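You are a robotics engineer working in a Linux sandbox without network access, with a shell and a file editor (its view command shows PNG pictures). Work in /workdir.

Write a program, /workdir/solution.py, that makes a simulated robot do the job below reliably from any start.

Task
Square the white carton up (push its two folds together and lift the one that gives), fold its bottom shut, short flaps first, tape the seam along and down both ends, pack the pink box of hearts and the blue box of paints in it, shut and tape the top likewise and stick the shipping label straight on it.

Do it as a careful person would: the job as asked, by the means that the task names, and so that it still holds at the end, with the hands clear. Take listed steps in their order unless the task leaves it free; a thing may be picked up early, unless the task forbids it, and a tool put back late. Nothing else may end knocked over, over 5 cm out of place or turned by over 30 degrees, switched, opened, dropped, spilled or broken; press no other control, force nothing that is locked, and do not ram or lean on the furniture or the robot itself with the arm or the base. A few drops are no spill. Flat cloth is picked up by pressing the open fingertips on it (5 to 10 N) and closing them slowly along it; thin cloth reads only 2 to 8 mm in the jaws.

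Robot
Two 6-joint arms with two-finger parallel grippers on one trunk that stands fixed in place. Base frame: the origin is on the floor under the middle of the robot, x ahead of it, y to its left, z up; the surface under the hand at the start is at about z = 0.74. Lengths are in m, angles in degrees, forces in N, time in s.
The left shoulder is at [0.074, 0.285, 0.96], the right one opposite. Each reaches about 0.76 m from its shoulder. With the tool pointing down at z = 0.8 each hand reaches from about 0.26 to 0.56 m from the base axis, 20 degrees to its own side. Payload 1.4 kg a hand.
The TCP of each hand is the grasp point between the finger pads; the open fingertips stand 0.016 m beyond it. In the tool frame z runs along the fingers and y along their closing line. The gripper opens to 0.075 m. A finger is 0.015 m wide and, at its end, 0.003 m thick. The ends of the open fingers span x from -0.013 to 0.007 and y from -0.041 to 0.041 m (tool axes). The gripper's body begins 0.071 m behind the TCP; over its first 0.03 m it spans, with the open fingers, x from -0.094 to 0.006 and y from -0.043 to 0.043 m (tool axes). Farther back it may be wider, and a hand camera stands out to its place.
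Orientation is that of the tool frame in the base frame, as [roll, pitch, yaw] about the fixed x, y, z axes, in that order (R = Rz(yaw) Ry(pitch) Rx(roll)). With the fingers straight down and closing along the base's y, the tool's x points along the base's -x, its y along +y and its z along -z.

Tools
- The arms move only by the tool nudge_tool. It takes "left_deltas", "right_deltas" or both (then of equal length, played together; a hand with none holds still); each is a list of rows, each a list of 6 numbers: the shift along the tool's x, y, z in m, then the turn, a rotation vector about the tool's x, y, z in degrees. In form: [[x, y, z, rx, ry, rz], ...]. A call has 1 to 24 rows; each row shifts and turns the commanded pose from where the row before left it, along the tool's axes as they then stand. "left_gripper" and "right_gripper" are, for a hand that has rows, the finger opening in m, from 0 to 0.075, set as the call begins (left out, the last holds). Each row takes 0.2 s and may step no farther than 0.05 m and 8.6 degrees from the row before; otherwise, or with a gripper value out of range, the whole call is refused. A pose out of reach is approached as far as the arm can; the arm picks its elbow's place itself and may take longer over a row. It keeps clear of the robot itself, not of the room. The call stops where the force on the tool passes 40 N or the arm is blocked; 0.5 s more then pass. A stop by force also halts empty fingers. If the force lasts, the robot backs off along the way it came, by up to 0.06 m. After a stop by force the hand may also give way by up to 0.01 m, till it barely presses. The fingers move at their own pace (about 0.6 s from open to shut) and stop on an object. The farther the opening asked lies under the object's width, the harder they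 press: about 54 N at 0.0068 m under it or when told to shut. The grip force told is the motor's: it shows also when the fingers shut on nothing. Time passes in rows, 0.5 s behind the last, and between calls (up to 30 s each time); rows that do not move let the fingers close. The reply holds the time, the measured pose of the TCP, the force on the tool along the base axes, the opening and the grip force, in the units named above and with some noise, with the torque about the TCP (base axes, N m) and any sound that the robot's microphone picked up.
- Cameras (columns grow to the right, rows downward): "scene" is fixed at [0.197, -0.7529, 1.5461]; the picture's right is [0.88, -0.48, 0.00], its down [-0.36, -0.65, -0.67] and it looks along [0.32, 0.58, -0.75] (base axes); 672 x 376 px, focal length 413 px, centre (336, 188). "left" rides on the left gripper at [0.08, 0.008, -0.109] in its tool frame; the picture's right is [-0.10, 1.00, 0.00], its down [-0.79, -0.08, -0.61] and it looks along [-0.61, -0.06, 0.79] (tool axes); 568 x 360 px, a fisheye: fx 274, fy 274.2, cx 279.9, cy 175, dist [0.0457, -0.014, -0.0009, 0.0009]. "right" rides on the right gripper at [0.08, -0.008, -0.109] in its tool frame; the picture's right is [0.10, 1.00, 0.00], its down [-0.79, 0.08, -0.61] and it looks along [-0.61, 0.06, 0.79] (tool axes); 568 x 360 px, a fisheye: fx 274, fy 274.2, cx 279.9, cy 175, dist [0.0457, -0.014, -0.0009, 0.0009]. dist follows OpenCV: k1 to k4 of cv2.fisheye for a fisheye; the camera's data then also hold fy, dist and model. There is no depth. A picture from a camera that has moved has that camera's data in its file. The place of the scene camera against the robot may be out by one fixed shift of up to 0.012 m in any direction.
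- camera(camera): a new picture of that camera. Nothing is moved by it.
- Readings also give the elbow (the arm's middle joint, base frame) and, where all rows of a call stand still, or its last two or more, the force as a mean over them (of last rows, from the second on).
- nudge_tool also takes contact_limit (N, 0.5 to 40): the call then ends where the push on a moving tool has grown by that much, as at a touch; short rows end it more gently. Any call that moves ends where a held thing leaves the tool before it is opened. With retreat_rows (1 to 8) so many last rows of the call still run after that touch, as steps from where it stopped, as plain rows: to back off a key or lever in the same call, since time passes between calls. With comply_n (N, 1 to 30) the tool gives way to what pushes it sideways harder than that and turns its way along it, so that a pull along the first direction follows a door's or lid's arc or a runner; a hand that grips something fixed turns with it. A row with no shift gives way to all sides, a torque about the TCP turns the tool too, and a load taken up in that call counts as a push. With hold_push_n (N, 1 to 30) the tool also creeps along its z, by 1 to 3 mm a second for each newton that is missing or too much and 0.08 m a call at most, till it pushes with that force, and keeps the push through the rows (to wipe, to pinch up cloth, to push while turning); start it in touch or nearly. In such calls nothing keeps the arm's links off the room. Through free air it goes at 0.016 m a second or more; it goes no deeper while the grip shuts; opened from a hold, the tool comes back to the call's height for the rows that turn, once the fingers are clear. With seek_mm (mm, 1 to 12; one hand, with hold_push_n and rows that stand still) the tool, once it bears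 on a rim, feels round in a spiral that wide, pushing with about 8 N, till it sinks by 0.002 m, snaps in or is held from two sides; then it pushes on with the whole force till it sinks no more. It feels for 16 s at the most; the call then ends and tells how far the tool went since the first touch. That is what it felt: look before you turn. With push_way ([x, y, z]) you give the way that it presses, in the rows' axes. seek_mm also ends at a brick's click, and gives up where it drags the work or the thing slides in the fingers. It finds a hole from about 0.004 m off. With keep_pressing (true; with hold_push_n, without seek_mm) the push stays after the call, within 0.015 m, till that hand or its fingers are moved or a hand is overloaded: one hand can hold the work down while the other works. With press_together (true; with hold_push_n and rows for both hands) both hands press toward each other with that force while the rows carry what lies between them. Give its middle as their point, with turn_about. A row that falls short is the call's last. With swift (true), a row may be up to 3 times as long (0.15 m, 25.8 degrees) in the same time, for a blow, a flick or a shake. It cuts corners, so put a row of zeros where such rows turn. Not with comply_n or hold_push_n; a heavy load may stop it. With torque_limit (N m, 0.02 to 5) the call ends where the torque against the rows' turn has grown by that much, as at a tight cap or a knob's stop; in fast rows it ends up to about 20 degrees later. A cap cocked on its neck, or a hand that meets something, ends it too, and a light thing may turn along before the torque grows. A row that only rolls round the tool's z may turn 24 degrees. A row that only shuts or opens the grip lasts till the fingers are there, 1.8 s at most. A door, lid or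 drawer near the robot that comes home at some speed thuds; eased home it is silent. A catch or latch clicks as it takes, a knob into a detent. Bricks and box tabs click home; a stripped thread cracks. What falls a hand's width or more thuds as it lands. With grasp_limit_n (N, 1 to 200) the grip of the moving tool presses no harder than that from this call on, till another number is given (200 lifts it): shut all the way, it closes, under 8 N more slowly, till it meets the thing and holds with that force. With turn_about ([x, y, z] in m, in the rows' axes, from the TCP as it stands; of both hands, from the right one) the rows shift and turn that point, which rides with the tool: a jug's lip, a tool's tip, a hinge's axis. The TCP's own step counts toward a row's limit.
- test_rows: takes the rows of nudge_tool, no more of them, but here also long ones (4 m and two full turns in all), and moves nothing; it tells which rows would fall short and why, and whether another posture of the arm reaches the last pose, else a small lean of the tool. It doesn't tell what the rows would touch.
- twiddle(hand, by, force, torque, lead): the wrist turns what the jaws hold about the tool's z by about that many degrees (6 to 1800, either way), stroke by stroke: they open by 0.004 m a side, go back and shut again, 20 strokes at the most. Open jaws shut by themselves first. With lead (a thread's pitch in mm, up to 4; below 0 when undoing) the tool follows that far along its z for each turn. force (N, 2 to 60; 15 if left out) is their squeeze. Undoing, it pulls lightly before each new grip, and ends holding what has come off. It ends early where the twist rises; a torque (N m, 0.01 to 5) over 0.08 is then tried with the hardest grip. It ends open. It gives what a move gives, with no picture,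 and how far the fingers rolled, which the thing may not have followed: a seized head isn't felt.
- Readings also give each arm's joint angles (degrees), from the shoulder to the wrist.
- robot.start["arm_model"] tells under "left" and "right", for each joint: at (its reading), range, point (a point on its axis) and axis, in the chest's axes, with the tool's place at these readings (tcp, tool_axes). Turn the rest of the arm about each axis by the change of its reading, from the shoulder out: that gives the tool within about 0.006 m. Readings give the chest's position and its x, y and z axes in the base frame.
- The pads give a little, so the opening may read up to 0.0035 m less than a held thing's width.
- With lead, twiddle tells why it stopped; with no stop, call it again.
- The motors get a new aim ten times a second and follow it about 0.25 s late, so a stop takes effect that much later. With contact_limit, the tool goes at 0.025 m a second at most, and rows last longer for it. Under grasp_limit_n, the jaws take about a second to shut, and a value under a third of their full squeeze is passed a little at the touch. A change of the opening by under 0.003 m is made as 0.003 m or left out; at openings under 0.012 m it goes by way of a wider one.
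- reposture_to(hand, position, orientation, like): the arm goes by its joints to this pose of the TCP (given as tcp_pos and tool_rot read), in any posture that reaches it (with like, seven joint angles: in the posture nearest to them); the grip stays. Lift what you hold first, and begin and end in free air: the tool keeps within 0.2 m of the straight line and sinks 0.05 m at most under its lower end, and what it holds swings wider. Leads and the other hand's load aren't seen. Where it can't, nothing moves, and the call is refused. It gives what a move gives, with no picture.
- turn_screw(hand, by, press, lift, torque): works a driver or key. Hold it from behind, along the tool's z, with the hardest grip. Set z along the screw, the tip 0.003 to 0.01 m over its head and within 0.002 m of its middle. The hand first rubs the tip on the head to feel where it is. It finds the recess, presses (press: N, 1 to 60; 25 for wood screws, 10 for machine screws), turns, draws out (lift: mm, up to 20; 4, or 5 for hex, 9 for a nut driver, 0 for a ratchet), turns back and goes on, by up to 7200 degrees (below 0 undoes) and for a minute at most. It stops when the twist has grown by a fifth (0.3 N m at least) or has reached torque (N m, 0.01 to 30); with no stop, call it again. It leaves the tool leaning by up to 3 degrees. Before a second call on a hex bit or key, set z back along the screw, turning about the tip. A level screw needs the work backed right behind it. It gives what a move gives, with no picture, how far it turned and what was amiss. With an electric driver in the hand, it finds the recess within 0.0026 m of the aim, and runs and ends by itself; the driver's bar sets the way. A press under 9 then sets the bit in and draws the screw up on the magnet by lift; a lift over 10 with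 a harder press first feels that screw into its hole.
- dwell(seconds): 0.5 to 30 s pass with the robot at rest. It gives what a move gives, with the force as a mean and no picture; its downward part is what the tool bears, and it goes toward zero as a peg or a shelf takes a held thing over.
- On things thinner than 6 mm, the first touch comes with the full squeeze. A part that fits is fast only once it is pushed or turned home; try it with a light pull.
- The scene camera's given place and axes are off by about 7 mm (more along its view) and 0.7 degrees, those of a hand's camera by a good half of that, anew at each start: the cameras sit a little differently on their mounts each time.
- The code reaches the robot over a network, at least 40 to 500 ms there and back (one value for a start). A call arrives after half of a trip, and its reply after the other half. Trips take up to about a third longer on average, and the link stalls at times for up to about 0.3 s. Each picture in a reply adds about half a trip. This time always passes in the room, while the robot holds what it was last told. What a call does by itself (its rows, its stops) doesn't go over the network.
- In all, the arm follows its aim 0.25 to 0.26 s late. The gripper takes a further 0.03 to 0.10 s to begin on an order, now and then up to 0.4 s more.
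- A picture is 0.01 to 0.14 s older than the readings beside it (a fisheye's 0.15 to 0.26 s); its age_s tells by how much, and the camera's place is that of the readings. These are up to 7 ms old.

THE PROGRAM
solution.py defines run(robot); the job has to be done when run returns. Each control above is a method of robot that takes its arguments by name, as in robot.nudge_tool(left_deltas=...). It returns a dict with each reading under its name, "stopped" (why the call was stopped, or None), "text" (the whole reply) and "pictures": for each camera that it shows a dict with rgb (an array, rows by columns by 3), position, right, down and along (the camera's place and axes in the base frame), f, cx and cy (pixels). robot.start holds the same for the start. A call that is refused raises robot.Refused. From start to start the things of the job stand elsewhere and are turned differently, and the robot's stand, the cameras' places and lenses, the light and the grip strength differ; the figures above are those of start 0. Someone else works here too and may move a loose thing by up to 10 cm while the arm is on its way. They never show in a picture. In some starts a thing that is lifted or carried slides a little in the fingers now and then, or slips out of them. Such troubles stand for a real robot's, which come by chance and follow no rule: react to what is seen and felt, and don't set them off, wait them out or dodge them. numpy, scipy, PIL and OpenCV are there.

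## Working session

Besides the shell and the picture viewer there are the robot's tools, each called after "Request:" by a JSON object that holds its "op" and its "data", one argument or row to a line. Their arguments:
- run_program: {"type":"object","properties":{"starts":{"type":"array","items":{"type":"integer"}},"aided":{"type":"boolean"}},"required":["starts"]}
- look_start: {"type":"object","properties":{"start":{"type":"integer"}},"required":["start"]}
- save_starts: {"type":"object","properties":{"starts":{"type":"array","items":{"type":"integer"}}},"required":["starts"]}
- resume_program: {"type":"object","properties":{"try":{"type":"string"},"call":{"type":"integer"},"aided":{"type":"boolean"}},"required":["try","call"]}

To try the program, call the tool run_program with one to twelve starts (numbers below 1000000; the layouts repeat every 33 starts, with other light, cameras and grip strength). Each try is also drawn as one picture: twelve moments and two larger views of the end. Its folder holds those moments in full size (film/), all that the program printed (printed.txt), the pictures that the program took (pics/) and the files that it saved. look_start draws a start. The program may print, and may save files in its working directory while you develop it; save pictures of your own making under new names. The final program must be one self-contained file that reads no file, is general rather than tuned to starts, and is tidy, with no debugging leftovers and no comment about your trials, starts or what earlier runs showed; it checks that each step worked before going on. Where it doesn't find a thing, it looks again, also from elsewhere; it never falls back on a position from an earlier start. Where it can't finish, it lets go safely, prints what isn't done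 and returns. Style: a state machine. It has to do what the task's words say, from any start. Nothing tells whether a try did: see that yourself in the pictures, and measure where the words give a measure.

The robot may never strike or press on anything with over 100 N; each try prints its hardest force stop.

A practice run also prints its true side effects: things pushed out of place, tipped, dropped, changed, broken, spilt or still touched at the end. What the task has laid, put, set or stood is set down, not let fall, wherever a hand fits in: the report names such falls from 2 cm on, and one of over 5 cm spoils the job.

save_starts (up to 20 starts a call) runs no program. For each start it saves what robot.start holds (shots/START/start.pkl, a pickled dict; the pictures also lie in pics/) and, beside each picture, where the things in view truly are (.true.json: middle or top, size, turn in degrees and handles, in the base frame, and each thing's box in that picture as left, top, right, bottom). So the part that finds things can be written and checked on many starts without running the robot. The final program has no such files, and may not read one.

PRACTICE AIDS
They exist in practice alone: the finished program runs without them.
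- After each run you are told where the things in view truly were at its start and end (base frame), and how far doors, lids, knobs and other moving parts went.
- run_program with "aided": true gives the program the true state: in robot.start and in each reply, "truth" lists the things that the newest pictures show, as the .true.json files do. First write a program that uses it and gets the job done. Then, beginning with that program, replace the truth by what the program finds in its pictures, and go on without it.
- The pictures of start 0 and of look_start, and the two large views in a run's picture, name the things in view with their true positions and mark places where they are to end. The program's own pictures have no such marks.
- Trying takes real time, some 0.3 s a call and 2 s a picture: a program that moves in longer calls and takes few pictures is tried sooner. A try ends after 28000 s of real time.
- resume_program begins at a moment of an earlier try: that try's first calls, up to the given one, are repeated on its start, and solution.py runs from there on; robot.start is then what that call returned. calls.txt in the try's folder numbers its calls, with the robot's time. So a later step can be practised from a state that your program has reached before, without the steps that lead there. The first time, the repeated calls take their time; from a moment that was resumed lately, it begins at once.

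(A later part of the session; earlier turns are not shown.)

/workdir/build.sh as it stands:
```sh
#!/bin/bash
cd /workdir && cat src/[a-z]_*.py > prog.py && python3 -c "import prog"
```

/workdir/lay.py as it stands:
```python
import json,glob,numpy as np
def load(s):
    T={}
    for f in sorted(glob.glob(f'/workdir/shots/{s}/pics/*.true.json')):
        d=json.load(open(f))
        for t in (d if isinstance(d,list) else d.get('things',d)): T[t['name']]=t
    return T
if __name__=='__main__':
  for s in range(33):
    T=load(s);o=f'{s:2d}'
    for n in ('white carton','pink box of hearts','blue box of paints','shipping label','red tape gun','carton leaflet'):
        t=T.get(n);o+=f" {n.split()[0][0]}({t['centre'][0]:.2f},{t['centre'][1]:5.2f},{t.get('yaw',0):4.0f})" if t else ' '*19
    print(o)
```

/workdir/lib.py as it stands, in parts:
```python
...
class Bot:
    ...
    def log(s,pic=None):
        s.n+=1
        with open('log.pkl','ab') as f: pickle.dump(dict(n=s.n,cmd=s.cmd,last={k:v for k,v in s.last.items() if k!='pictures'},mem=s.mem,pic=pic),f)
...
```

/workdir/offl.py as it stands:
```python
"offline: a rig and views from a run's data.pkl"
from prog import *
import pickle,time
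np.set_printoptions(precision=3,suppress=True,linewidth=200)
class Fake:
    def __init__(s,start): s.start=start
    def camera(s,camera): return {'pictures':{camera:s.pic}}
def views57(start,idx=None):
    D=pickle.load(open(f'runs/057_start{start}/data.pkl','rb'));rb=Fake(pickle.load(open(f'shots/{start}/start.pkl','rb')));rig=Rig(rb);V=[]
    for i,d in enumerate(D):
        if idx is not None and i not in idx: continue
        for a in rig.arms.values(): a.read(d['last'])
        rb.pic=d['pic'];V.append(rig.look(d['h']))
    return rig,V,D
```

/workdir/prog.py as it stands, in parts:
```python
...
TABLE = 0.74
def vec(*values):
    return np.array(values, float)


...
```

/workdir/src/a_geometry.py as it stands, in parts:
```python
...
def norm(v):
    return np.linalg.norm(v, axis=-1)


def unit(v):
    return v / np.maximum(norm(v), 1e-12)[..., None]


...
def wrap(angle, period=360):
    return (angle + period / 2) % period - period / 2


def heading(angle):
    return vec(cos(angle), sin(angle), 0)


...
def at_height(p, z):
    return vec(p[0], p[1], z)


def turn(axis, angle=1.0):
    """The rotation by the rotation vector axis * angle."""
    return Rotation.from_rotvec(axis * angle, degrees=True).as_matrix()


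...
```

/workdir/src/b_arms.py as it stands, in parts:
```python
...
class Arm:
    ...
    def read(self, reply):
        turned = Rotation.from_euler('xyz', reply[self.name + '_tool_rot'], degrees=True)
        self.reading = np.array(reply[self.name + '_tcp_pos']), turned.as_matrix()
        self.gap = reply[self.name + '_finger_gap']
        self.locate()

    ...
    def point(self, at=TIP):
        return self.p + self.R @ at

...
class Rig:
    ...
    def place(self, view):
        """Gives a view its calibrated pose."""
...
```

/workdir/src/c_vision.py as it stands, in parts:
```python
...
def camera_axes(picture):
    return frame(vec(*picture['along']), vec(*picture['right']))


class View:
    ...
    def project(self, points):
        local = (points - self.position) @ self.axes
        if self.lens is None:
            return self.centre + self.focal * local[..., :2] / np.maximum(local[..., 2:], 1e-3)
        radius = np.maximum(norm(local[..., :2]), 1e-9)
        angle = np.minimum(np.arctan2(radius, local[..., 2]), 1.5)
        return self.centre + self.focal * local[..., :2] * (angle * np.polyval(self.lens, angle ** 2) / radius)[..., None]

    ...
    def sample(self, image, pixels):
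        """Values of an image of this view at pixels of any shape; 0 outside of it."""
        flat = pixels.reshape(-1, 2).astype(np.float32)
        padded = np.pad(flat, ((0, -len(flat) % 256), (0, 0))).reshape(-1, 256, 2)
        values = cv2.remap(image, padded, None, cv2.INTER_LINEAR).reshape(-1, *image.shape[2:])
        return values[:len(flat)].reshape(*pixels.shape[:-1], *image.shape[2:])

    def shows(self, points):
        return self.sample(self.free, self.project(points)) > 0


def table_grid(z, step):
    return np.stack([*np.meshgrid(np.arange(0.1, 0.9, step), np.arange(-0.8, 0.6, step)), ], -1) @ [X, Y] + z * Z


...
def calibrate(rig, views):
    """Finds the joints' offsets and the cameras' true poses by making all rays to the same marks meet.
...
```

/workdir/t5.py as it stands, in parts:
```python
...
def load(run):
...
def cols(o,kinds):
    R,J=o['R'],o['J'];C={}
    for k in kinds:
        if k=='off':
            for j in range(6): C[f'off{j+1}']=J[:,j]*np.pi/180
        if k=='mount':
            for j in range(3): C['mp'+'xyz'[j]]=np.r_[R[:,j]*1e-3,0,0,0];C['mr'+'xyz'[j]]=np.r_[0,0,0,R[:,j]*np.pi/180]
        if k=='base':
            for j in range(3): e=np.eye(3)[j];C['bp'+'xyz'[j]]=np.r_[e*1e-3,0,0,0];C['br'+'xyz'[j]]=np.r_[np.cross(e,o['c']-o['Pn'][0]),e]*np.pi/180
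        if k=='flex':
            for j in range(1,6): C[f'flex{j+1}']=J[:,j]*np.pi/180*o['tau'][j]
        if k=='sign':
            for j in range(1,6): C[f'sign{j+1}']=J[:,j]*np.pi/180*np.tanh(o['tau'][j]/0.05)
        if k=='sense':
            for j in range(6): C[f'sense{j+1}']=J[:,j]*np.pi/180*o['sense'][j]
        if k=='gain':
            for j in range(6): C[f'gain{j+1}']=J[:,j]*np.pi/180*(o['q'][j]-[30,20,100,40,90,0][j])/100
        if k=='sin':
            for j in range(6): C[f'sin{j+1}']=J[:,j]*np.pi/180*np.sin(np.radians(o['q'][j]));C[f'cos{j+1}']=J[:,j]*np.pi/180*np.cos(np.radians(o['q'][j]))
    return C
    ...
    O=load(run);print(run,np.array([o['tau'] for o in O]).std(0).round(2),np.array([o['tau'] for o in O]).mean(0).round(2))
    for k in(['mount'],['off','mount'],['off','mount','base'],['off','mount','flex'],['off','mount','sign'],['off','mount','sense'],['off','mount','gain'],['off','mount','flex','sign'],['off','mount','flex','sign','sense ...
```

View /workdir/v/m.png

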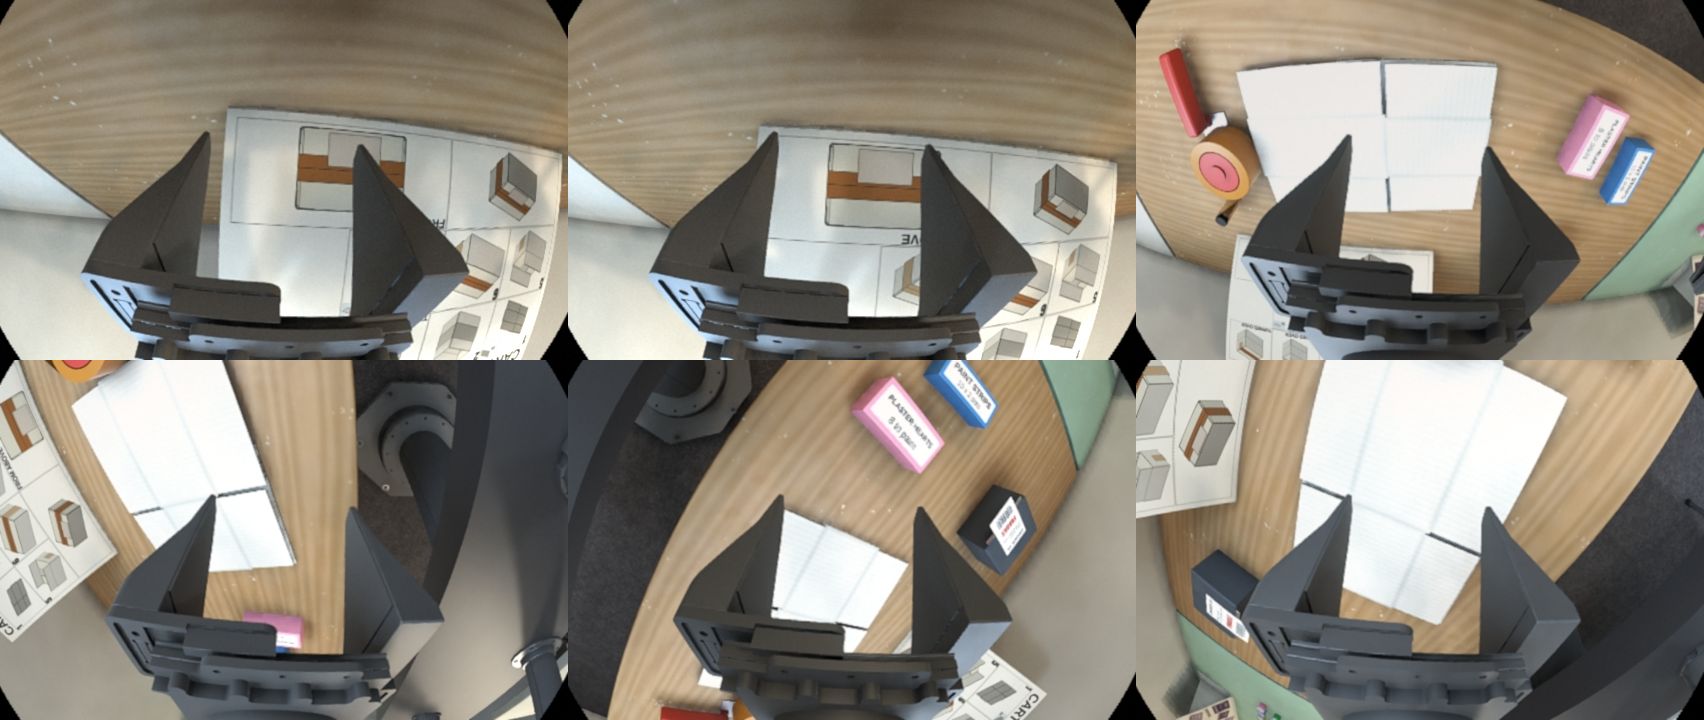

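```bash
cd /workdir && cat > src/d_fitting.py <<'E'


# ---------------------------------------------------------------- fitting shapes to pictures

# For each colour, a mix of red, green and blue that is higher on the thing than round it.
CONTRAST = {'white': (-0.6, 0, 1.2), 'red': (0.6, -1.2, 0.6), 'blue': (-0.6, 0, 0.6), 'dark': (-0.5, -0.3, 0)}


def likeness(view, colour):
    """How much each pixel looks like a colour, from 0 to 1."""
    red, green, blue = np.moveaxis(cv2.GaussianBlur(view.rgb.astype(np.float32), (0, 0), 0.7) + 6, -1, 0)
    warm, cool = np.log(red / green), np.log(blue / green)

    def over(value, limit, width):
        return np.clip((value - limit) / width + 0.5, 0, 1)

    grey = over(0.15, np.maximum(np.abs(warm), np.abs(cool)), 0.08) * over(0.2, warm - cool, 0.1)
    rosy = over(warm + cool, 0.22, 0.15) * over(warm, 0.1, 0.1) * over(red, 60, 20)
    sky = over(cool - warm, 0.5, 0.2) * over(blue, 60, 20)
    return {'white': grey * over(green, 95, 30), 'red': rosy, 'blue': sky,
            'dark': over(100, np.maximum(red, green), 30) * over(0.3, np.abs(warm - cool), 0.2),
            'wood': over(warm - cool, 0.24, 0.1) * over(-0.1, cool, 0.08) * over(warm, 0.03, 0.06),
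            'tape': over(warm - cool, 0.6, 0.2) * over(-0.2, cool, 0.1)}[colour]


def fused(views, colour, points):
    """The likeness of points to a colour, as a mean over the views that show them, and the weight of it."""
    total, weight = np.zeros((2, *points.shape[:-1]), np.float32)
    for view in views:
        pixels = view.project(points)
        shown = view.sample(view.free, pixels) * np.float32(unit(view.position - points)[..., 2] ** 2)
        total += shown * view.sample(likeness(view, colour), pixels)
        weight += shown
    return total / np.maximum(weight, 1e-3), weight


def search(views, layers, reach, allowed, period=180):
    """The place (x, y, bearing) on the table where a pattern shows best.

    Each layer is a colour, a height and a function that weighs points (along, across) of the pattern.
    """
    step = 0.004
    grid = table_grid(0, step)
    seen = []
    for colour, z, _ in layers:
        share, weight = fused(views, colour, grid + z * Z)
        seen.append(np.float32((share - 0.4) * np.minimum(weight * 3, 1)))
    offsets = step * np.arange(-int(reach / step), int(reach / step) + 1)
    patch, best = np.stack(np.meshgrid(offsets, offsets), -1), (-np.inf, None)
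    for bearing in range(0, period, 5):
        along, across = np.moveaxis(patch @ turn(Z, bearing)[:2, :2], -1, 0)
        score = 0
        for image, (_, _, pattern) in zip(seen, layers):
            kernel = np.float32(pattern(along, across))
            score += cv2.filter2D(image, -1, kernel / np.abs(kernel).sum(), borderType=cv2.BORDER_CONSTANT)
        score = np.where(allowed(grid), score, -1)
        if score.max() > best[0]:
            best = score.max(), vec(*grid.reshape(-1, 3)[score.argmax(), :2], bearing)
    return best[1]


def within(along, across, length, width):
    return (np.abs(along) < length / 2) & (np.abs(across) < width / 2)


def rectangle(length, width, rim=0.016):
    return lambda along, across: (2.0 * within(along, across, length, width)
                                  - within(along, across, length + 2 * rim, width + 2 * rim))


def box_faces(low, high):
    corners = np.array(list(product(*zip(low, high))), float)
    return corners[[[0, 1, 3, 2], [4, 5, 7, 6], [0, 1, 5, 4], [2, 3, 7, 6], [0, 2, 6, 4], [1, 3, 7, 5]]]


def disc_faces(middle, radius):
    rim = middle + radius * np.array([heading(angle) for angle in range(0, 390, 15)])
    return np.array([[middle, *rim[k:k + 3]] for k in range(0, 24, 2)])


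def posed(faces, place):
    return faces @ turn(Z, place[2]).T + at_height(place, 0)


def meets(faces, origin, rays):
    """How far along each ray the first of some four-cornered faces is met."""
    sides = np.roll(faces, -1, 1) - faces
    normals = unit(np.cross(faces[:, 2] - faces[:, 0], faces[:, 3] - faces[:, 1]))
    inward = np.cross(normals[:, None], sides)
    with np.errstate(divide='ignore', invalid='ignore'):
        depth = ((faces[:, 0] - origin) * normals).sum(1) / (rays @ normals.T)
        depths_inside = ((origin - faces) * inward).sum(-1) + depth[..., None] * np.einsum('nc,fkc->nfk', rays, inward)
    return np.where((depths_inside >= -1e-9).all(-1) & (depth > 0), depth, np.inf).min(1)


def edge_points(faces, counts):
    edge = np.repeat(np.arange(len(counts)), counts)
    share = (np.arange(len(edge)) - np.repeat(np.cumsum(counts) - counts, counts) + 0.5) / counts[edge]
    starts, ends = faces.reshape(-1, 3)[edge], np.roll(faces, -1, 1).reshape(-1, 3)[edge]
    return starts + (ends - starts) * share[:, None], unit(ends - starts)


def outline_evidence(shape, state, spread, views, colour, reach):
    """Across each point of a shape's outline: how strong an edge shows, and how the state moves the point."""
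    faces = shape(state)
    counts = np.ceil(norm(np.roll(faces, -1, 1) - faces).ravel() / 0.008).astype(int)
    points, tangents = edge_points(faces, counts)
    moved = np.array([(edge_points(shape(state + 0.01 * change), counts)[0] - points) * 100
                      for change in np.diag(spread)])
    offsets = np.linspace(-reach, reach, 49)
    strengths, slopes = [], []
    for view in views:
        rays = points - view.position
        inward = unit(np.cross(rays, tangents))
        ahead, behind = (np.isfinite(meets(faces, view.position, unit(rays + side * inward)))
                         for side in (0.0015, -0.0015))
        inward[behind] *= -1
        use = (ahead != behind) & view.shows(points) & view.shows(points - 0.004 * inward)
        if not use.any():
            continue
        span = np.maximum(reach / 20, 1.2 * norm(rays[use]) / view.focal[0])[:, None]
        image = cv2.GaussianBlur(view.rgb @ np.float32(CONTRAST[colour]), (0, 0), 0.7)
        inner, outer = (view.project(points[use, None] + inward[use, None] * (offsets + side * span)[..., None])
                        for side in (1, -1))
        rise = np.maximum(view.sample(image, inner) - view.sample(image, outer) - 3, 0)
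        rise *= view.sample(view.free, inner) * view.sample(view.free, outer)
        strengths.append(rise / (rise + 20))
        slopes.append((moved[:, use] * inward[use]).sum(-1).T)
    if not strengths:
        return np.zeros((0, len(offsets)), np.float32), np.zeros((0, len(state)))
    return np.float32(np.vstack(strengths)), np.vstack(slopes)


@dataclass
class Fit:
    """A shape's state, the share of its outline that shows there, and the doubt that is left in each number."""
    state: np.ndarray
    support: float
    doubt: np.ndarray


def fit(shape, guess, spread, views, colour):
    """Moves a shape, a function from a state to faces, until its outline lies on the pictures' edges."""
    random = np.random.default_rng(0)
    state, spread = vec(*guess), vec(*spread)
    for reach in (0.036, 0.018, 0.008, 0.005):
        strength, slopes = outline_evidence(shape, state, spread, views, colour, reach)
        if len(strength) < 12:
            return Fit(state, 0.0, spread)
        smooth = cv2.GaussianBlur(strength, (0, 1), 2.0 if reach > 0.01 else 3.0)
        rows, steps = np.arange(len(smooth)), slopes * 24 / reach
        covariance = np.linalg.inv(steps.T @ steps / len(steps) / 8 ** 2 + np.eye(len(state)))
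        change = np.zeros(len(state))
        for _ in range(9):
            tries = random.multivariate_normal(change, covariance, 300, method='eigh')
            tries[0] = change
            places = np.clip(24 + tries @ steps.T, 0, 47.99)
            cells, part = places.astype(int), places % 1
            score = (smooth[rows, cells] * (1 - part) + smooth[rows, cells + 1] * part).sum(1)
            score -= 0.5 * norm(tries + (state - guess) / spread) ** 2
            elite = tries[np.argsort(-score)[:25]]
            change, covariance = elite[:5].mean(0), 0.25 * covariance + 0.75 * np.atleast_2d(np.cov(elite.T))
        state = state + change * spread
    found = cv2.dilate(strength, np.ones((1, 15)))[rows, np.clip(24 + steps @ change, 0, 48).astype(int)] > 0.35
    information = slopes[found].T @ slopes[found] / 0.004 ** 2 + np.eye(len(state))
    return Fit(state, found.mean(), spread * np.sqrt(np.diag(np.linalg.inv(information))))
E
cat > src/e_things.py <<'E'


# ---------------------------------------------------------------- the things

LENGTH, WIDTH, HEIGHT, CARD = 0.2, 0.14, 0.1, 0.0035
LONG_FLAP, SHORT_FLAP = 0.07, 0.066
SHEET = vec(LENGTH + WIDTH, HEIGHT + 2 * LONG_FLAP, 0.011)
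BOXES = {'pink box': (vec(0.115, 0.055, 0.04), 'red'), 'blue box': (vec(0.12, 0.048, 0.035), 'blue')}
LABEL = vec(0.1, 0.06, 0)
FEEDER = vec(0.12, 0.118, 0.075)
FEEDER_BEHIND_LABEL = 0.033

# The gun's frame has its origin where the handle is gripped, x toward the roller and z up as it lies.
GUN_HEIGHT = TABLE + 0.029
GUN_ROLLER, GUN_ROLL = vec(0.192, -0.029, 0), vec(0.085, 0.031, 0)
GUN_FACES = np.vstack([box_faces((-0.098, -0.011, -0.015), (0.022, 0.011, 0.015)),
                       disc_faces(GUN_ROLL + 0.026 * Z, 0.038)])


def anywhere(points):
    return (np.abs(points[..., 1] + 0.1) < 0.65) & (points[..., 0] < 0.78)


def near(place, distance):
    return lambda points: norm(points[..., :2] - place[:2]) < distance


def sheet_shape(place):
    return posed(box_faces((*-SHEET[:2] / 2, TABLE + 0.001), (*SHEET[:2] / 2, TABLE + 0.009)), place)


def find_sheet(views, allowed):
    """The flat carton's middle, and the bearing from its short upper panel to its long one."""
    guess = search(views, [('white', TABLE + 0.008, rectangle(*SHEET[:2], 0.03))], 0.25, allowed)
    found = fit(sheet_shape, guess, (0.01, 0.01, 4), views, 'white')
    slit = np.array([(u, w * side, TABLE + 0.008) for u in np.linspace(-0.036, -0.024, 9)
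                     for w in np.linspace(0.06, 0.11, 10) for side in (1, -1)])
    darkness = []
    for bearing in (0, 180):
        points = posed(slit, found.state + bearing * Z)
        shades = [view.sample(view.rgb, view.project(points))[view.shows(points), 1] for view in views]
        darkness.append(np.mean([1 - np.percentile(s, 15) / np.percentile(s, 85) for s in shades if len(s) > 40] or 0))
    found.state[2] = wrap(found.state[2] + 180 * np.argmax(darkness))
    return found


def box_shape(name, base=TABLE):
    size = BOXES[name][0]
    return lambda place: posed(box_faces((*-size[:2] / 2, base), (*size[:2] / 2, base + size[2])), place)


def find_box(name, views, allowed):
    size, colour = BOXES[name]
    layers = [(colour, TABLE + size[2] - 0.004,
               lambda along, across: rectangle(*size[:2] + 0.006)(along, across) - within(along, across, *size[:2] - 0.014)),
              ('white', TABLE + size[2], lambda along, across: within(along, across, *size[:2] - 0.016))]
    guess = search(views, [layers[0]] * 3 + [layers[1]], 0.09, allowed)
    return fit(box_shape(name), guess, (0.008, 0.008, 8), views, colour)


def gun_shape(place):
    return posed(GUN_FACES + GUN_HEIGHT * Z, place)


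def find_gun(views, allowed):
    def core(along, across):
        radius = np.hypot(along - GUN_ROLL[0], across - GUN_ROLL[1])
        return 2.0 * (radius < 0.036) - (radius < 0.054)

    layers = [('red', GUN_HEIGHT + 0.026, core),
              ('red', GUN_HEIGHT + 0.012, lambda along, across: rectangle(0.12, 0.026)(along + 0.038, across))]
    return fit(gun_shape, search(views, layers, 0.15, allowed, 360), (0.008, 0.008, 5), views, 'red')


def label_shape(z):
    return lambda place: posed(box_faces((*-LABEL[:2] / 2, z), (*LABEL[:2] / 2, z))[-1:], place)


def find_label(views, allowed):
    """The label on its feeder: its middle, and the bearing from its free end into the feeder."""
    z = TABLE + FEEDER[2]

    def surround(along, across):
        return within(along - FEEDER_BEHIND_LABEL, across, *FEEDER[1::-1]) * 1.0 - within(along, across, *LABEL[:2])

    layers = [('white', z, rectangle(*LABEL[:2])), ('dark', z, lambda *where: np.maximum(surround(*where), 0))]
    return fit(label_shape(z), search(views, layers, 0.12, allowed, 360), (0.008, 0.008, 6), views, 'white')


def find_table_edge(views):
    """How far ahead of the robot the table begins."""
    grid = table_grid(TABLE, 0.004)
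    grid = grid[np.abs(grid[:, 0, 1] + 0.1) < 0.45]
    share, weight = fused(views, 'wood', grid)
    profile = (share * weight).sum(0) / np.maximum(weight.sum(0), 1e-3)
    return grid[0, np.argmax(profile > 0.3), 0]
E
./build.sh; cat > t3.py <<'E'
from offl import *
from lay import load
rng=np.random.default_rng(0)
def tr(s):
    T={}
    for d in D: T.update({t['name']:t for t in d['truth']})
    return T
def draw(V,shapes,idx):
    ims=[]
    for i in idx:
        v=V[i];im=cv2.resize(v.rgb[...,::-1],None,fx=1.5,fy=1.5)
        for f in shapes:
            p=edge_points(f,np.ceil(norm(np.roll(f,-1,1)-f).ravel()/0.005).astype(int))[0]
            for u in v.project(p):
                if np.abs(u).max()<2000: cv2.circle(im,tuple(((u+0.5)*1.5-0.5).round().astype(int)),0,(0,200,0),-1)
        ims.append(cv2.resize(im,(852,540)))
    cv2.imwrite('v/m.png',np.vstack([np.hstack(ims[:2]),np.hstack(ims[2:4])]))
for s in(8,18,29):
    idx=[0,*(1+rng.choice(29,10,replace=False)),*(30+rng.choice(30,10,replace=False))]
    rig,V,D=views57(s,idx);pts=calibrate(rig,V);T=tr(s);t=time.time()
    c=T['white carton'];tp={'sheet':vec(*(c['centre']+0.07*heading(c['yaw']))[:2],c['yaw'])}
    for n,k in(('pink box','pink box of hearts'),('blue box','blue box of paints'),('label','shipping label')): tp[n]=vec(*T[k]['centre'][:2],T[k]['yaw']+90)
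    g=T['red tape gun'];tp['gun']=vec(*(g['centre']+turn(Z,g['yaw'])@vec(-0.057,-0.016,0))[:2],g['yaw'])
    F={'sheet':find_sheet(V,anywhere),'gun':find_gun(V,anywhere),'label':find_label(V,anywhere)}
    for n in BOXES: F[n]=find_box(n,V,lambda p:anywhere(p)&~near(F['gun'].state,0.17)(p))
    print(s,'%.1fs'%(time.time()-t),'edge',find_table_edge(V))
    for n,f in F.items(): print('  ',n,((f.state-tp[n])[:2]*1e3).round(1),'%.1f'%wrap(f.state[2]-tp[n][2],180 if 'box' in n else 360),'sup %.2f'%f.support,f.doubt*[1e3,1e3,1])
draw(V,[sheet_shape(F['sheet'].state),gun_shape(F['gun'].state),label_shape(0.815)(F['label'].state)]+[box_shape(n)(F[n].state) for n in BOXES],[0,3,12,15])
E
python3 t3.py
```

```text
8 7.6s edge 0.30000000000000016
   sheet [ 4.7 -8.3] -0.5 sup 0.93 [0.095 0.114 0.049]
   gun [3.2 2.5] 0.4 sup 0.81 [0.233 0.349 0.291]
   label [-407.9 -137. ] 178.6 sup 0.05 [1.386 1.7   2.943]
   pink box [10.1 -9. ] -1.1 sup 0.91 [0.201 0.144 0.212]
   blue box [    4.7 -1062.4] 46.0 sup 0.27 [3.029 0.974 1.637]
18 8.0s edge 0.24800000000000014
   sheet [-1.9 -6.6] -0.7 sup 0.95 [0.078 0.116 0.042]
   gun [-0.3  2.4] -1.3 sup 0.89 [0.274 0.383 0.309]
   label [-466.3 -301.1] 82.5 sup 0.05 [1.293 1.644 2.593]
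   pink box [ 3.4 -4.1] -0.7 sup 0.94 [0.213 0.181 0.244]
   blue box [ 233.3 -511.9] -12.9 sup 0.04 [7.978 0.927 1.156]
29 7.8s edge 0.24000000000000013
   sheet [-5.9  2.7] 1.5 sup 0.98 [0.093 0.115 0.047]
   gun [2.5 8.6] 0.7 sup 0.85 [0.278 0.359 0.313]
   label [-487.5 -449.4] 88.1 sup 0.02 [4.522 6.267 5.228]
   pink box [-8.   4.1] 0.5 sup 0.91 [0.169 0.152 0.217]
   blue box [  21.  -484.2] -88.2 sup 0.04 [4.111 1.414 4.132]
```

View /workdir/v/m.png

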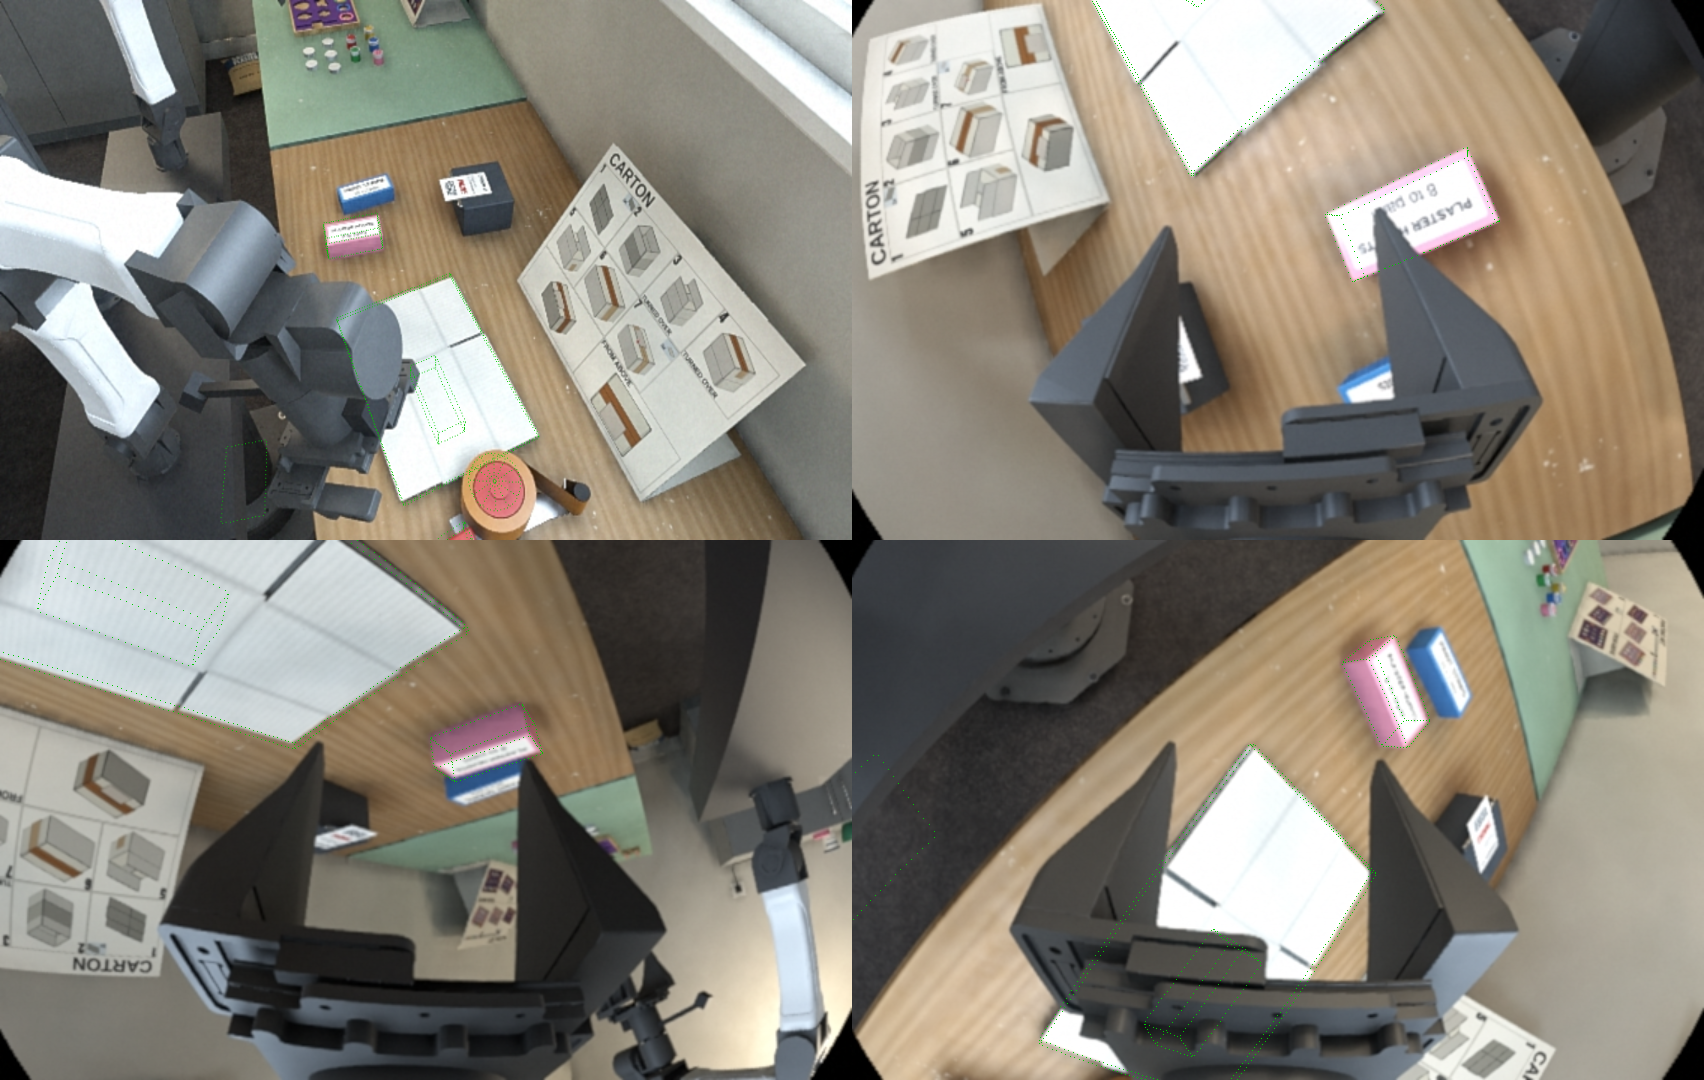

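```bash
cd /workdir && cat > t4.py <<'E'
from offl import *
from scipy.optimize import least_squares
import sys
for s in map(int,sys.argv[1:]):
    rig,V,D=views57(s);DF,M,inl=pickle.load(open(f'runs/057_start{s}/fit.pkl','rb'));T={}
    for d in D: T.update({t['name']:t for t in d['truth']})
    base=[(np.array(d['pic']['position'])+d['x'][:3],turn(d['x'][3:],57.29578)@camera_axes(d['pic'])) for d in DF]
    I,J=M[inl,0].astype(int),M[inl,1].astype(int);X_=np.array([d['x'] for d in DF]);R=Rotation.from_rotvec(X_[:,3:]).as_matrix();C=np.array([b[0] for b in base])
    a=np.einsum('nij,nj->ni',R[I],M[inl,2:5]);b=np.einsum('nij,nj->ni',R[J],M[inl,5:8]);n=np.cross(a,b);P=C[I]+a*((np.cross(C[J]-C[I],b)*n).sum(1)/norm(n)**2)[:,None]
    col=np.array([V[i].rgb[int(u[1]),int(u[0])] for i,u in zip(I,M[inl,8:10])]).astype(float);w=(np.log((col[:,0]+5)/(col[:,2]+5))>0.25)&(norm(n)>0.3)&(np.abs(P[:,2]-0.74)<0.03)&(P[:,0]<0.75)&(np.abs(P[:,1]+0.1)<0.5)
    P=P[w];pl=least_squares(lambda x:(P[:,2]-x[0]-x[1]*(P[:,0]-0.45)-x[2]*P[:,1])*1e3,[0.74,0,0],loss='cauchy').x
    nrm=unit(vec(-pl[1],-pl[2],1));Rg=turn(np.cross(nrm,Z),57.29578);o=vec(0.45,0,pl[0]);base=[(Rg@(p-o)+vec(0.45,0,0.74),Rg@A) for p,A in base]
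    c=T['white carton'];tp={'sheet':vec(*(c['centre']+0.07*heading(c['yaw']))[:2],c['yaw'])}
    for n,k in(('pink box','pink box of hearts'),('blue box','blue box of paints'),('label','shipping label')): tp[n]=vec(*T[k]['centre'][:2],T[k]['yaw']+90)
    g=T['red tape gun'];tp['gun']=vec(*(g['centre']+turn(Z,g['yaw'])@vec(-0.057,-0.016,0))[:2],g['yaw'])
    SH={'sheet':(sheet_shape,'white'),'gun':(gun_shape,'red'),'label':(label_shape(0.815),'white'),**{n:(box_shape(n),BOXES[n][1]) for n in BOXES}}
    for it in range(2):
        for v,(p,A) in zip(V,base): v.position,v.axes=p,A
        F={n:fit(sh,tp[n],(0.01,0.01,4),V[::2],c) for n,(sh,c) in SH.items()}
        ks=[n for n in F if n!='gun'];A=np.array([complex(*F[n].state[:2]) for n in ks]);B=np.array([complex(*tp[n][:2]) for n in ks]);k,t=np.polyfit(A,B,1)
        Rg=turn(Z,np.degrees(np.angle(k)));base=[(abs(k)*Rg@(p-0.74*Z)+vec(t.real,t.imag,0.74),Rg@A) for p,A in base]
    print(s,len(P),pl,abs(k))
    for n,f in F.items(): print('  ',n,((f.state-tp[n])[:2]*1e3).round(1),'%.1f'%wrap(f.state[2]-tp[n][2],180 if 'box' in n else 360),'sup %.2f'%f.support)
    for d,(p,A) in zip(DF,base): d['x']=np.r_[p-d['pic']['position'],Rotation.from_matrix(A@camera_axes(d['pic']).T).as_rotvec()]
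    pickle.dump((DF,M[:1],inl[:1]),open(f'runs/057_start{s}/fit2.pkl','wb'))
E
export OMP_NUM_THREADS=1; python3 t4.py 8 18 & python3 t4.py 29; wait
sed -i 's/fit.pkl/fit2.pkl/; s/\[0.1\]\*7/[100]*7/' t5.py; python3 - <<'E'
import re
s=open('/workdir/t5.py').read()
s=s.replace("        if k=='flex':","""        if k=='link':
            for j in range(3): C[f'bp{j}L']=np.r_[unit(o['Pn'][j+2]-o['Pn'][j+1])*1e-3,0,0,0]
        if k=='flex':""")
s=s[:s.index("    for k in(['mount']")]+"    for k in(['off','mount','flex','sense'],['off','mount','flex','sense','base'],['off','mount','flex','sense','gain'],['off','mount','flex','sense','link'],['off','mount','flex','sense','base','link','gain']): fit(O,k,len(k)>5 or k[-1]=='base')\n"
open('/workdir/t5.py','w').write(s)
E
python3 t5.py | grep -v gauge
```

```text
29 17005 [ 0.743  0.028 -0.013] 0.9998469160978712
   sheet [ 0.3 -1. ] 0.8 sup 0.96
   gun [7.  2.9] -1.4 sup 0.93
   label [-1.6 -0.1] 0.2 sup 1.00
   pink box [0.9 0.5] -0.0 sup 0.91
   blue box [0.3 0.4] -0.2 sup 0.96
8 9128 [ 0.744  0.004 -0.002] 0.9992532214481257
   sheet [ 0.4 -0.7] 0.5 sup 0.96
   gun [6.3 0.6] -1.0 sup 0.96
   label [-1.1 -0.2] 0.1 sup 0.99
   pink box [-0.1 -0.2] 0.3 sup 0.96
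   blue box [0.4 0.4] -0.6 sup 0.99
18 12781 [ 0.741  0.012 -0.018] 1.0012522728614635
   sheet [ 1.6 -1.2] 0.5 sup 0.94
   gun [7.9 4.7] -1.5 sup 0.92
   label [-1.3 -0.4] 0.3 sup 0.99
   pink box [ 0.4 -0.3] 0.1 sup 0.91
   blue box [-0.7 -0.3] 0.5 sup 0.96
057_start29 [0.   1.89 0.45 0.32 0.32 0.02] [ 0.    6.53  4.8   0.14  0.09 -0.01]
['off', 'mount', 'flex', 'sense'] rms mm 1.15 deg 0.157
['off', 'mount', 'flex', 'sense', 'base'] rms mm 0.49 deg 0.068
    off1=0.71 off2=-0.34 off3=0.25 off4=1.81 off5=2.09 off6=1.88 mpx=1.04 mrx=0.12 mpy=0.03 mry=-0.16 mpz=-1.86 mrz=-0.12 flex2=0.04 flex3=0.06 flex4=0.47 flex5=0.56 flex6=-0.54 sense1=-0.14 sense2=-0.08 sense3=-0.06 sense4=-0.08 sense5=-0.06 sense6=-0.07 bpx=9.80 brx=-0.17 bpy=0.48 bry=-0.67 bpz=-3.01 brz=-0.01
    off1=-0.17 off2=0.37 off3=0.04 off4=0.71 off5=-0.48 off6=-2.68 mpx=0.39 mrx=0.44 mpy=-0.31 mry=-0.36 mpz=-4.34 mrz=-0.09 flex2=0.04 flex3=0.05 flex4=0.55 flex5=0.64 flex6=1.13 sense1=-0.13 sense2=-0.07 sense3=-0.02 sense4=-0.04 sense5=-0.04 sense6=-0.06 bpx=3.17 brx=-0.00 bpy=3.38 bry=-1.10 bpz=-3.70 brz=-0.00
['off', 'mount', 'flex', 'sense', 'gain'] rms mm 1.04 deg 0.157
['off', 'mount', 'flex', 'sense', 'link'] rms mm 1.06 deg 0.154
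['off', 'mount', 'flex', 'sense', 'base', 'link', 'gain'] rms mm 0.40 deg 0.065
    off1=0.69 off2=-0.50 off3=0.41 off4=1.87 off5=2.09 off6=1.88 mpx=1.35 mrx=0.11 mpy=0.03 mry=-0.15 mpz=-3.00 mrz=-0.10 flex2=0.08 flex3=-0.02 flex4=0.53 flex5=0.42 flex6=-1.23 sense1=-0.13 sense2=-0.07 sense3=-0.05 sense4=-0.07 sense5=-0.06 sense6=-0.07 bpx=10.98 brx=-0.21 bpy=-0.70 bry=-0.70 bpz=-3.80 brz=-0.01 bp0L=-1.56 bp1L=-1.46 bp2L=-0.84 gain1=-0.04 gain2=-0.61 gain3=-0.07 gain4=-0.02 gain5=-0.16 gain6=-0.05
    off1=-0.19 off2=0.72 off3=0.15 off4=0.52 off5=-0.46 off6=-2.72 mpx=0.66 mrx=0.44 mpy=-0.27 mry=-0.33 mpz=-5.14 mrz=-0.07 flex2=0.02 flex3=0.01 flex4=0.77 flex5=1.18 flex6=1.32 sense1=-0.13 sense2=-0.07 sense3=-0.00 sense4=-0.05 sense5=-0.05 sense6=-0.06 bpx=4.37 brx=0.03 bpy=4.30 bry=-1.11 bpz=-2.82 brz=-0.00 bp0L=-1.99 bp1L=-1.42 bp2L=-0.48 gain1=0.11 gain2=0.47 gain3=0.14 gain4=0.47 gain5=0.43 gain6=0.03
057_start18 [0.   1.89 0.45 0.32 0.32 0.02] [ 0.    6.53  4.8   0.14  0.09 -0.01]
['off', 'mount', 'flex', 'sense'] rms mm 1.53 deg 0.201
['off', 'mount', 'flex', 'sense', 'base'] rms mm 0.44 deg 0.066
    off1=0.16 off2=0.53 off3=0.10 off4=-2.41 off5=-0.18 off6=3.00 mpx=-0.39 mrx=0.01 mpy=-1.31 mry=-0.43 mpz=0.11 mrz=0.21 flex2=0.03 flex3=0.03 flex4=0.45 flex5=0.56 flex6=-0.54 sense1=-0.15 sense2=-0.05 sense3=-0.07 sense4=-0.06 sense5=-0.06 sense6=-0.08 bpx=-9.07 brx=0.14 bpy=2.37 bry=-1.39 bpz=-0.62 brz=-0.00
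    off1=-0.22 off2=-0.10 off3=0.20 off4=-0.46 off5=-0.25 off6=0.21 mpx=-8.15 mrx=0.05 mpy=-0.58 mry=-0.09 mpz=7.01 mrz=0.24 flex2=0.04 flex3=0.04 flex4=0.60 flex5=0.59 flex6=1.12 sense1=-0.13 sense2=-0.05 sense3=-0.02 sense4=-0.02 sense5=-0.04 sense6=-0.05 bpx=-0.44 brx=-0.08 bpy=2.41 bry=-0.69 bpz=-3.82 brz=-0.00
['off', 'mount', 'flex', 'sense', 'gain'] rms mm 1.35 deg 0.199
['off', 'mount', 'flex', 'sense', 'link'] rms mm 1.34 deg 0.200
['off', 'mount', 'flex', 'sense', 'base', 'link', 'gain'] rms mm 0.38 deg 0.063
    off1=0.15 off2=0.09 off3=0.31 off4=-2.33 off5=-0.18 off6=3.02 mpx=-0.07 mrx=-0.00 mpy=-1.27 mry=-0.43 mpz=-1.21 mrz=0.24 flex2=0.11 flex3=-0.08 flex4=0.62 flex5=0.58 flex6=-0.83 sense1=-0.14 sense2=-0.04 sense3=-0.06 sense4=-0.05 sense5=-0.06 sense6=-0.08 bpx=-7.51 brx=0.11 bpy=1.01 bry=-1.41 bpz=-1.49 brz=-0.00 bp0L=-1.60 bp1L=-2.09 bp2L=-0.33 gain1=0.01 gain2=-0.97 gain3=0.17 gain4=0.27 gain5=-0.01 gain6=-0.02
    off1=-0.23 off2=0.05 off3=0.18 off4=-0.60 off5=-0.23 off6=0.18 mpx=-7.88 mrx=0.04 mpy=-0.54 mry=-0.05 mpz=6.30 mrz=0.24 flex2=0.03 flex3=0.04 flex4=0.79 flex5=1.28 flex6=0.81 sense1=-0.13 sense2=-0.04 sense3=0.01 sense4=-0.03 sense5=-0.04 sense6=-0.05 bpx=0.50 brx=-0.04 bpy=3.17 bry=-0.69 bpz=-1.93 brz=-0.00 bp0L=-2.55 bp1L=-0.59 bp2L=-0.05 gain1=0.11 gain2=0.48 gain3=0.18 gain4=0.41 gain5=0.55 gain6=0.01
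057_start8 [0.   1.89 0.45 0.32 0.32 0.02] [ 0.    6.52  4.8   0.14  0.09 -0.01]
['off', 'mount', 'flex', 'sense'] rms mm 1.87 deg 0.206
['off', 'mount', 'flex', 'sense', 'base'] rms mm 0.53 deg 0.071
    off1=-0.39 off2=-0.36 off3=0.55 off4=-4.61 off5=-1.29 off6=4.47 mpx=-1.50 mrx=0.11 mpy=1.34 mry=0.06 mpz=3.91 mrz=-0.57 flex2=0.03 flex3=0.02 flex4=0.42 flex5=0.55 flex6=0.70 sense1=-0.13 sense2=-0.05 sense3=-0.08 sense4=-0.06 sense5=-0.04 sense6=-0.09 bpx=-16.43 brx=0.22 bpy=4.07 bry=-0.46 bpz=2.78 brz=0.00
    off1=-0.38 off2=0.17 off3=0.55 off4=-1.48 off5=-1.42 off6=-0.88 mpx=-7.76 mrx=-0.41 mpy=-2.24 mry=0.33 mpz=4.26 mrz=0.43 flex2=0.05 flex3=0.02 flex4=0.57 flex5=0.64 flex6=0.98 sense1=-0.12 sense2=-0.05 sense3=-0.01 sense4=-0.02 sense5=-0.05 sense6=-0.05 bpx=-4.10 brx=-0.01 bpy=-1.04 bry=-0.95 bpz=-1.20 brz=-0.00
['off', 'mount', 'flex', 'sense', 'gain'] rms mm 1.54 deg 0.211
['off', 'mount', 'flex', 'sense', 'link'] rms mm 1.48 deg 0.200
['off', 'mount', 'flex', 'sense', 'base', 'link', 'gain'] rms mm 0.44 deg 0.068
    off1=-0.42 off2=-0.08 off3=0.58 off4=-4.65 off5=-1.29 off6=4.49 mpx=-1.01 mrx=0.09 mpy=1.42 mry=0.05 mpz=2.07 mrz=-0.52 flex2=0.04 flex3=-0.05 flex4=0.67 flex5=0.56 flex6=-0.80 sense1=-0.11 sense2=-0.03 sense3=-0.05 sense4=-0.05 sense5=-0.04 sense6=-0.07 bpx=-14.69 brx=0.19 bpy=2.37 bry=-0.49 bpz=2.41 brz=0.00 bp0L=-2.13 bp1L=-2.36 bp2L=-0.35 gain1=-0.15 gain2=-0.02 gain3=0.05 gain4=0.36 gain5=-0.01 gain6=-0.06
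    off1=-0.38 off2=0.01 off3=0.88 off4=-1.57 off5=-1.41 off6=-0.93 mpx=-7.45 mrx=-0.41 mpy=-2.17 mry=0.38 mpz=3.33 mrz=0.46 flex2=0.09 flex3=-0.07 flex4=0.75 flex5=1.49 flex6=1.15 sense1=-0.12 sense2=-0.05 sense3=0.01 sense4=-0.02 sense5=-0.05 sense6=-0.06 bpx=-2.52 brx=0.03 bpy=-0.00 bry=-0.97 bpz=-0.72 brz=-0.00 bp0L=-2.31 bp1L=-1.56 bp2L=-0.78 gain1=0.20 gain2=-0.28 gain3=0.12 gain4=0.27 gain5=0.67 gain6=0.01
```

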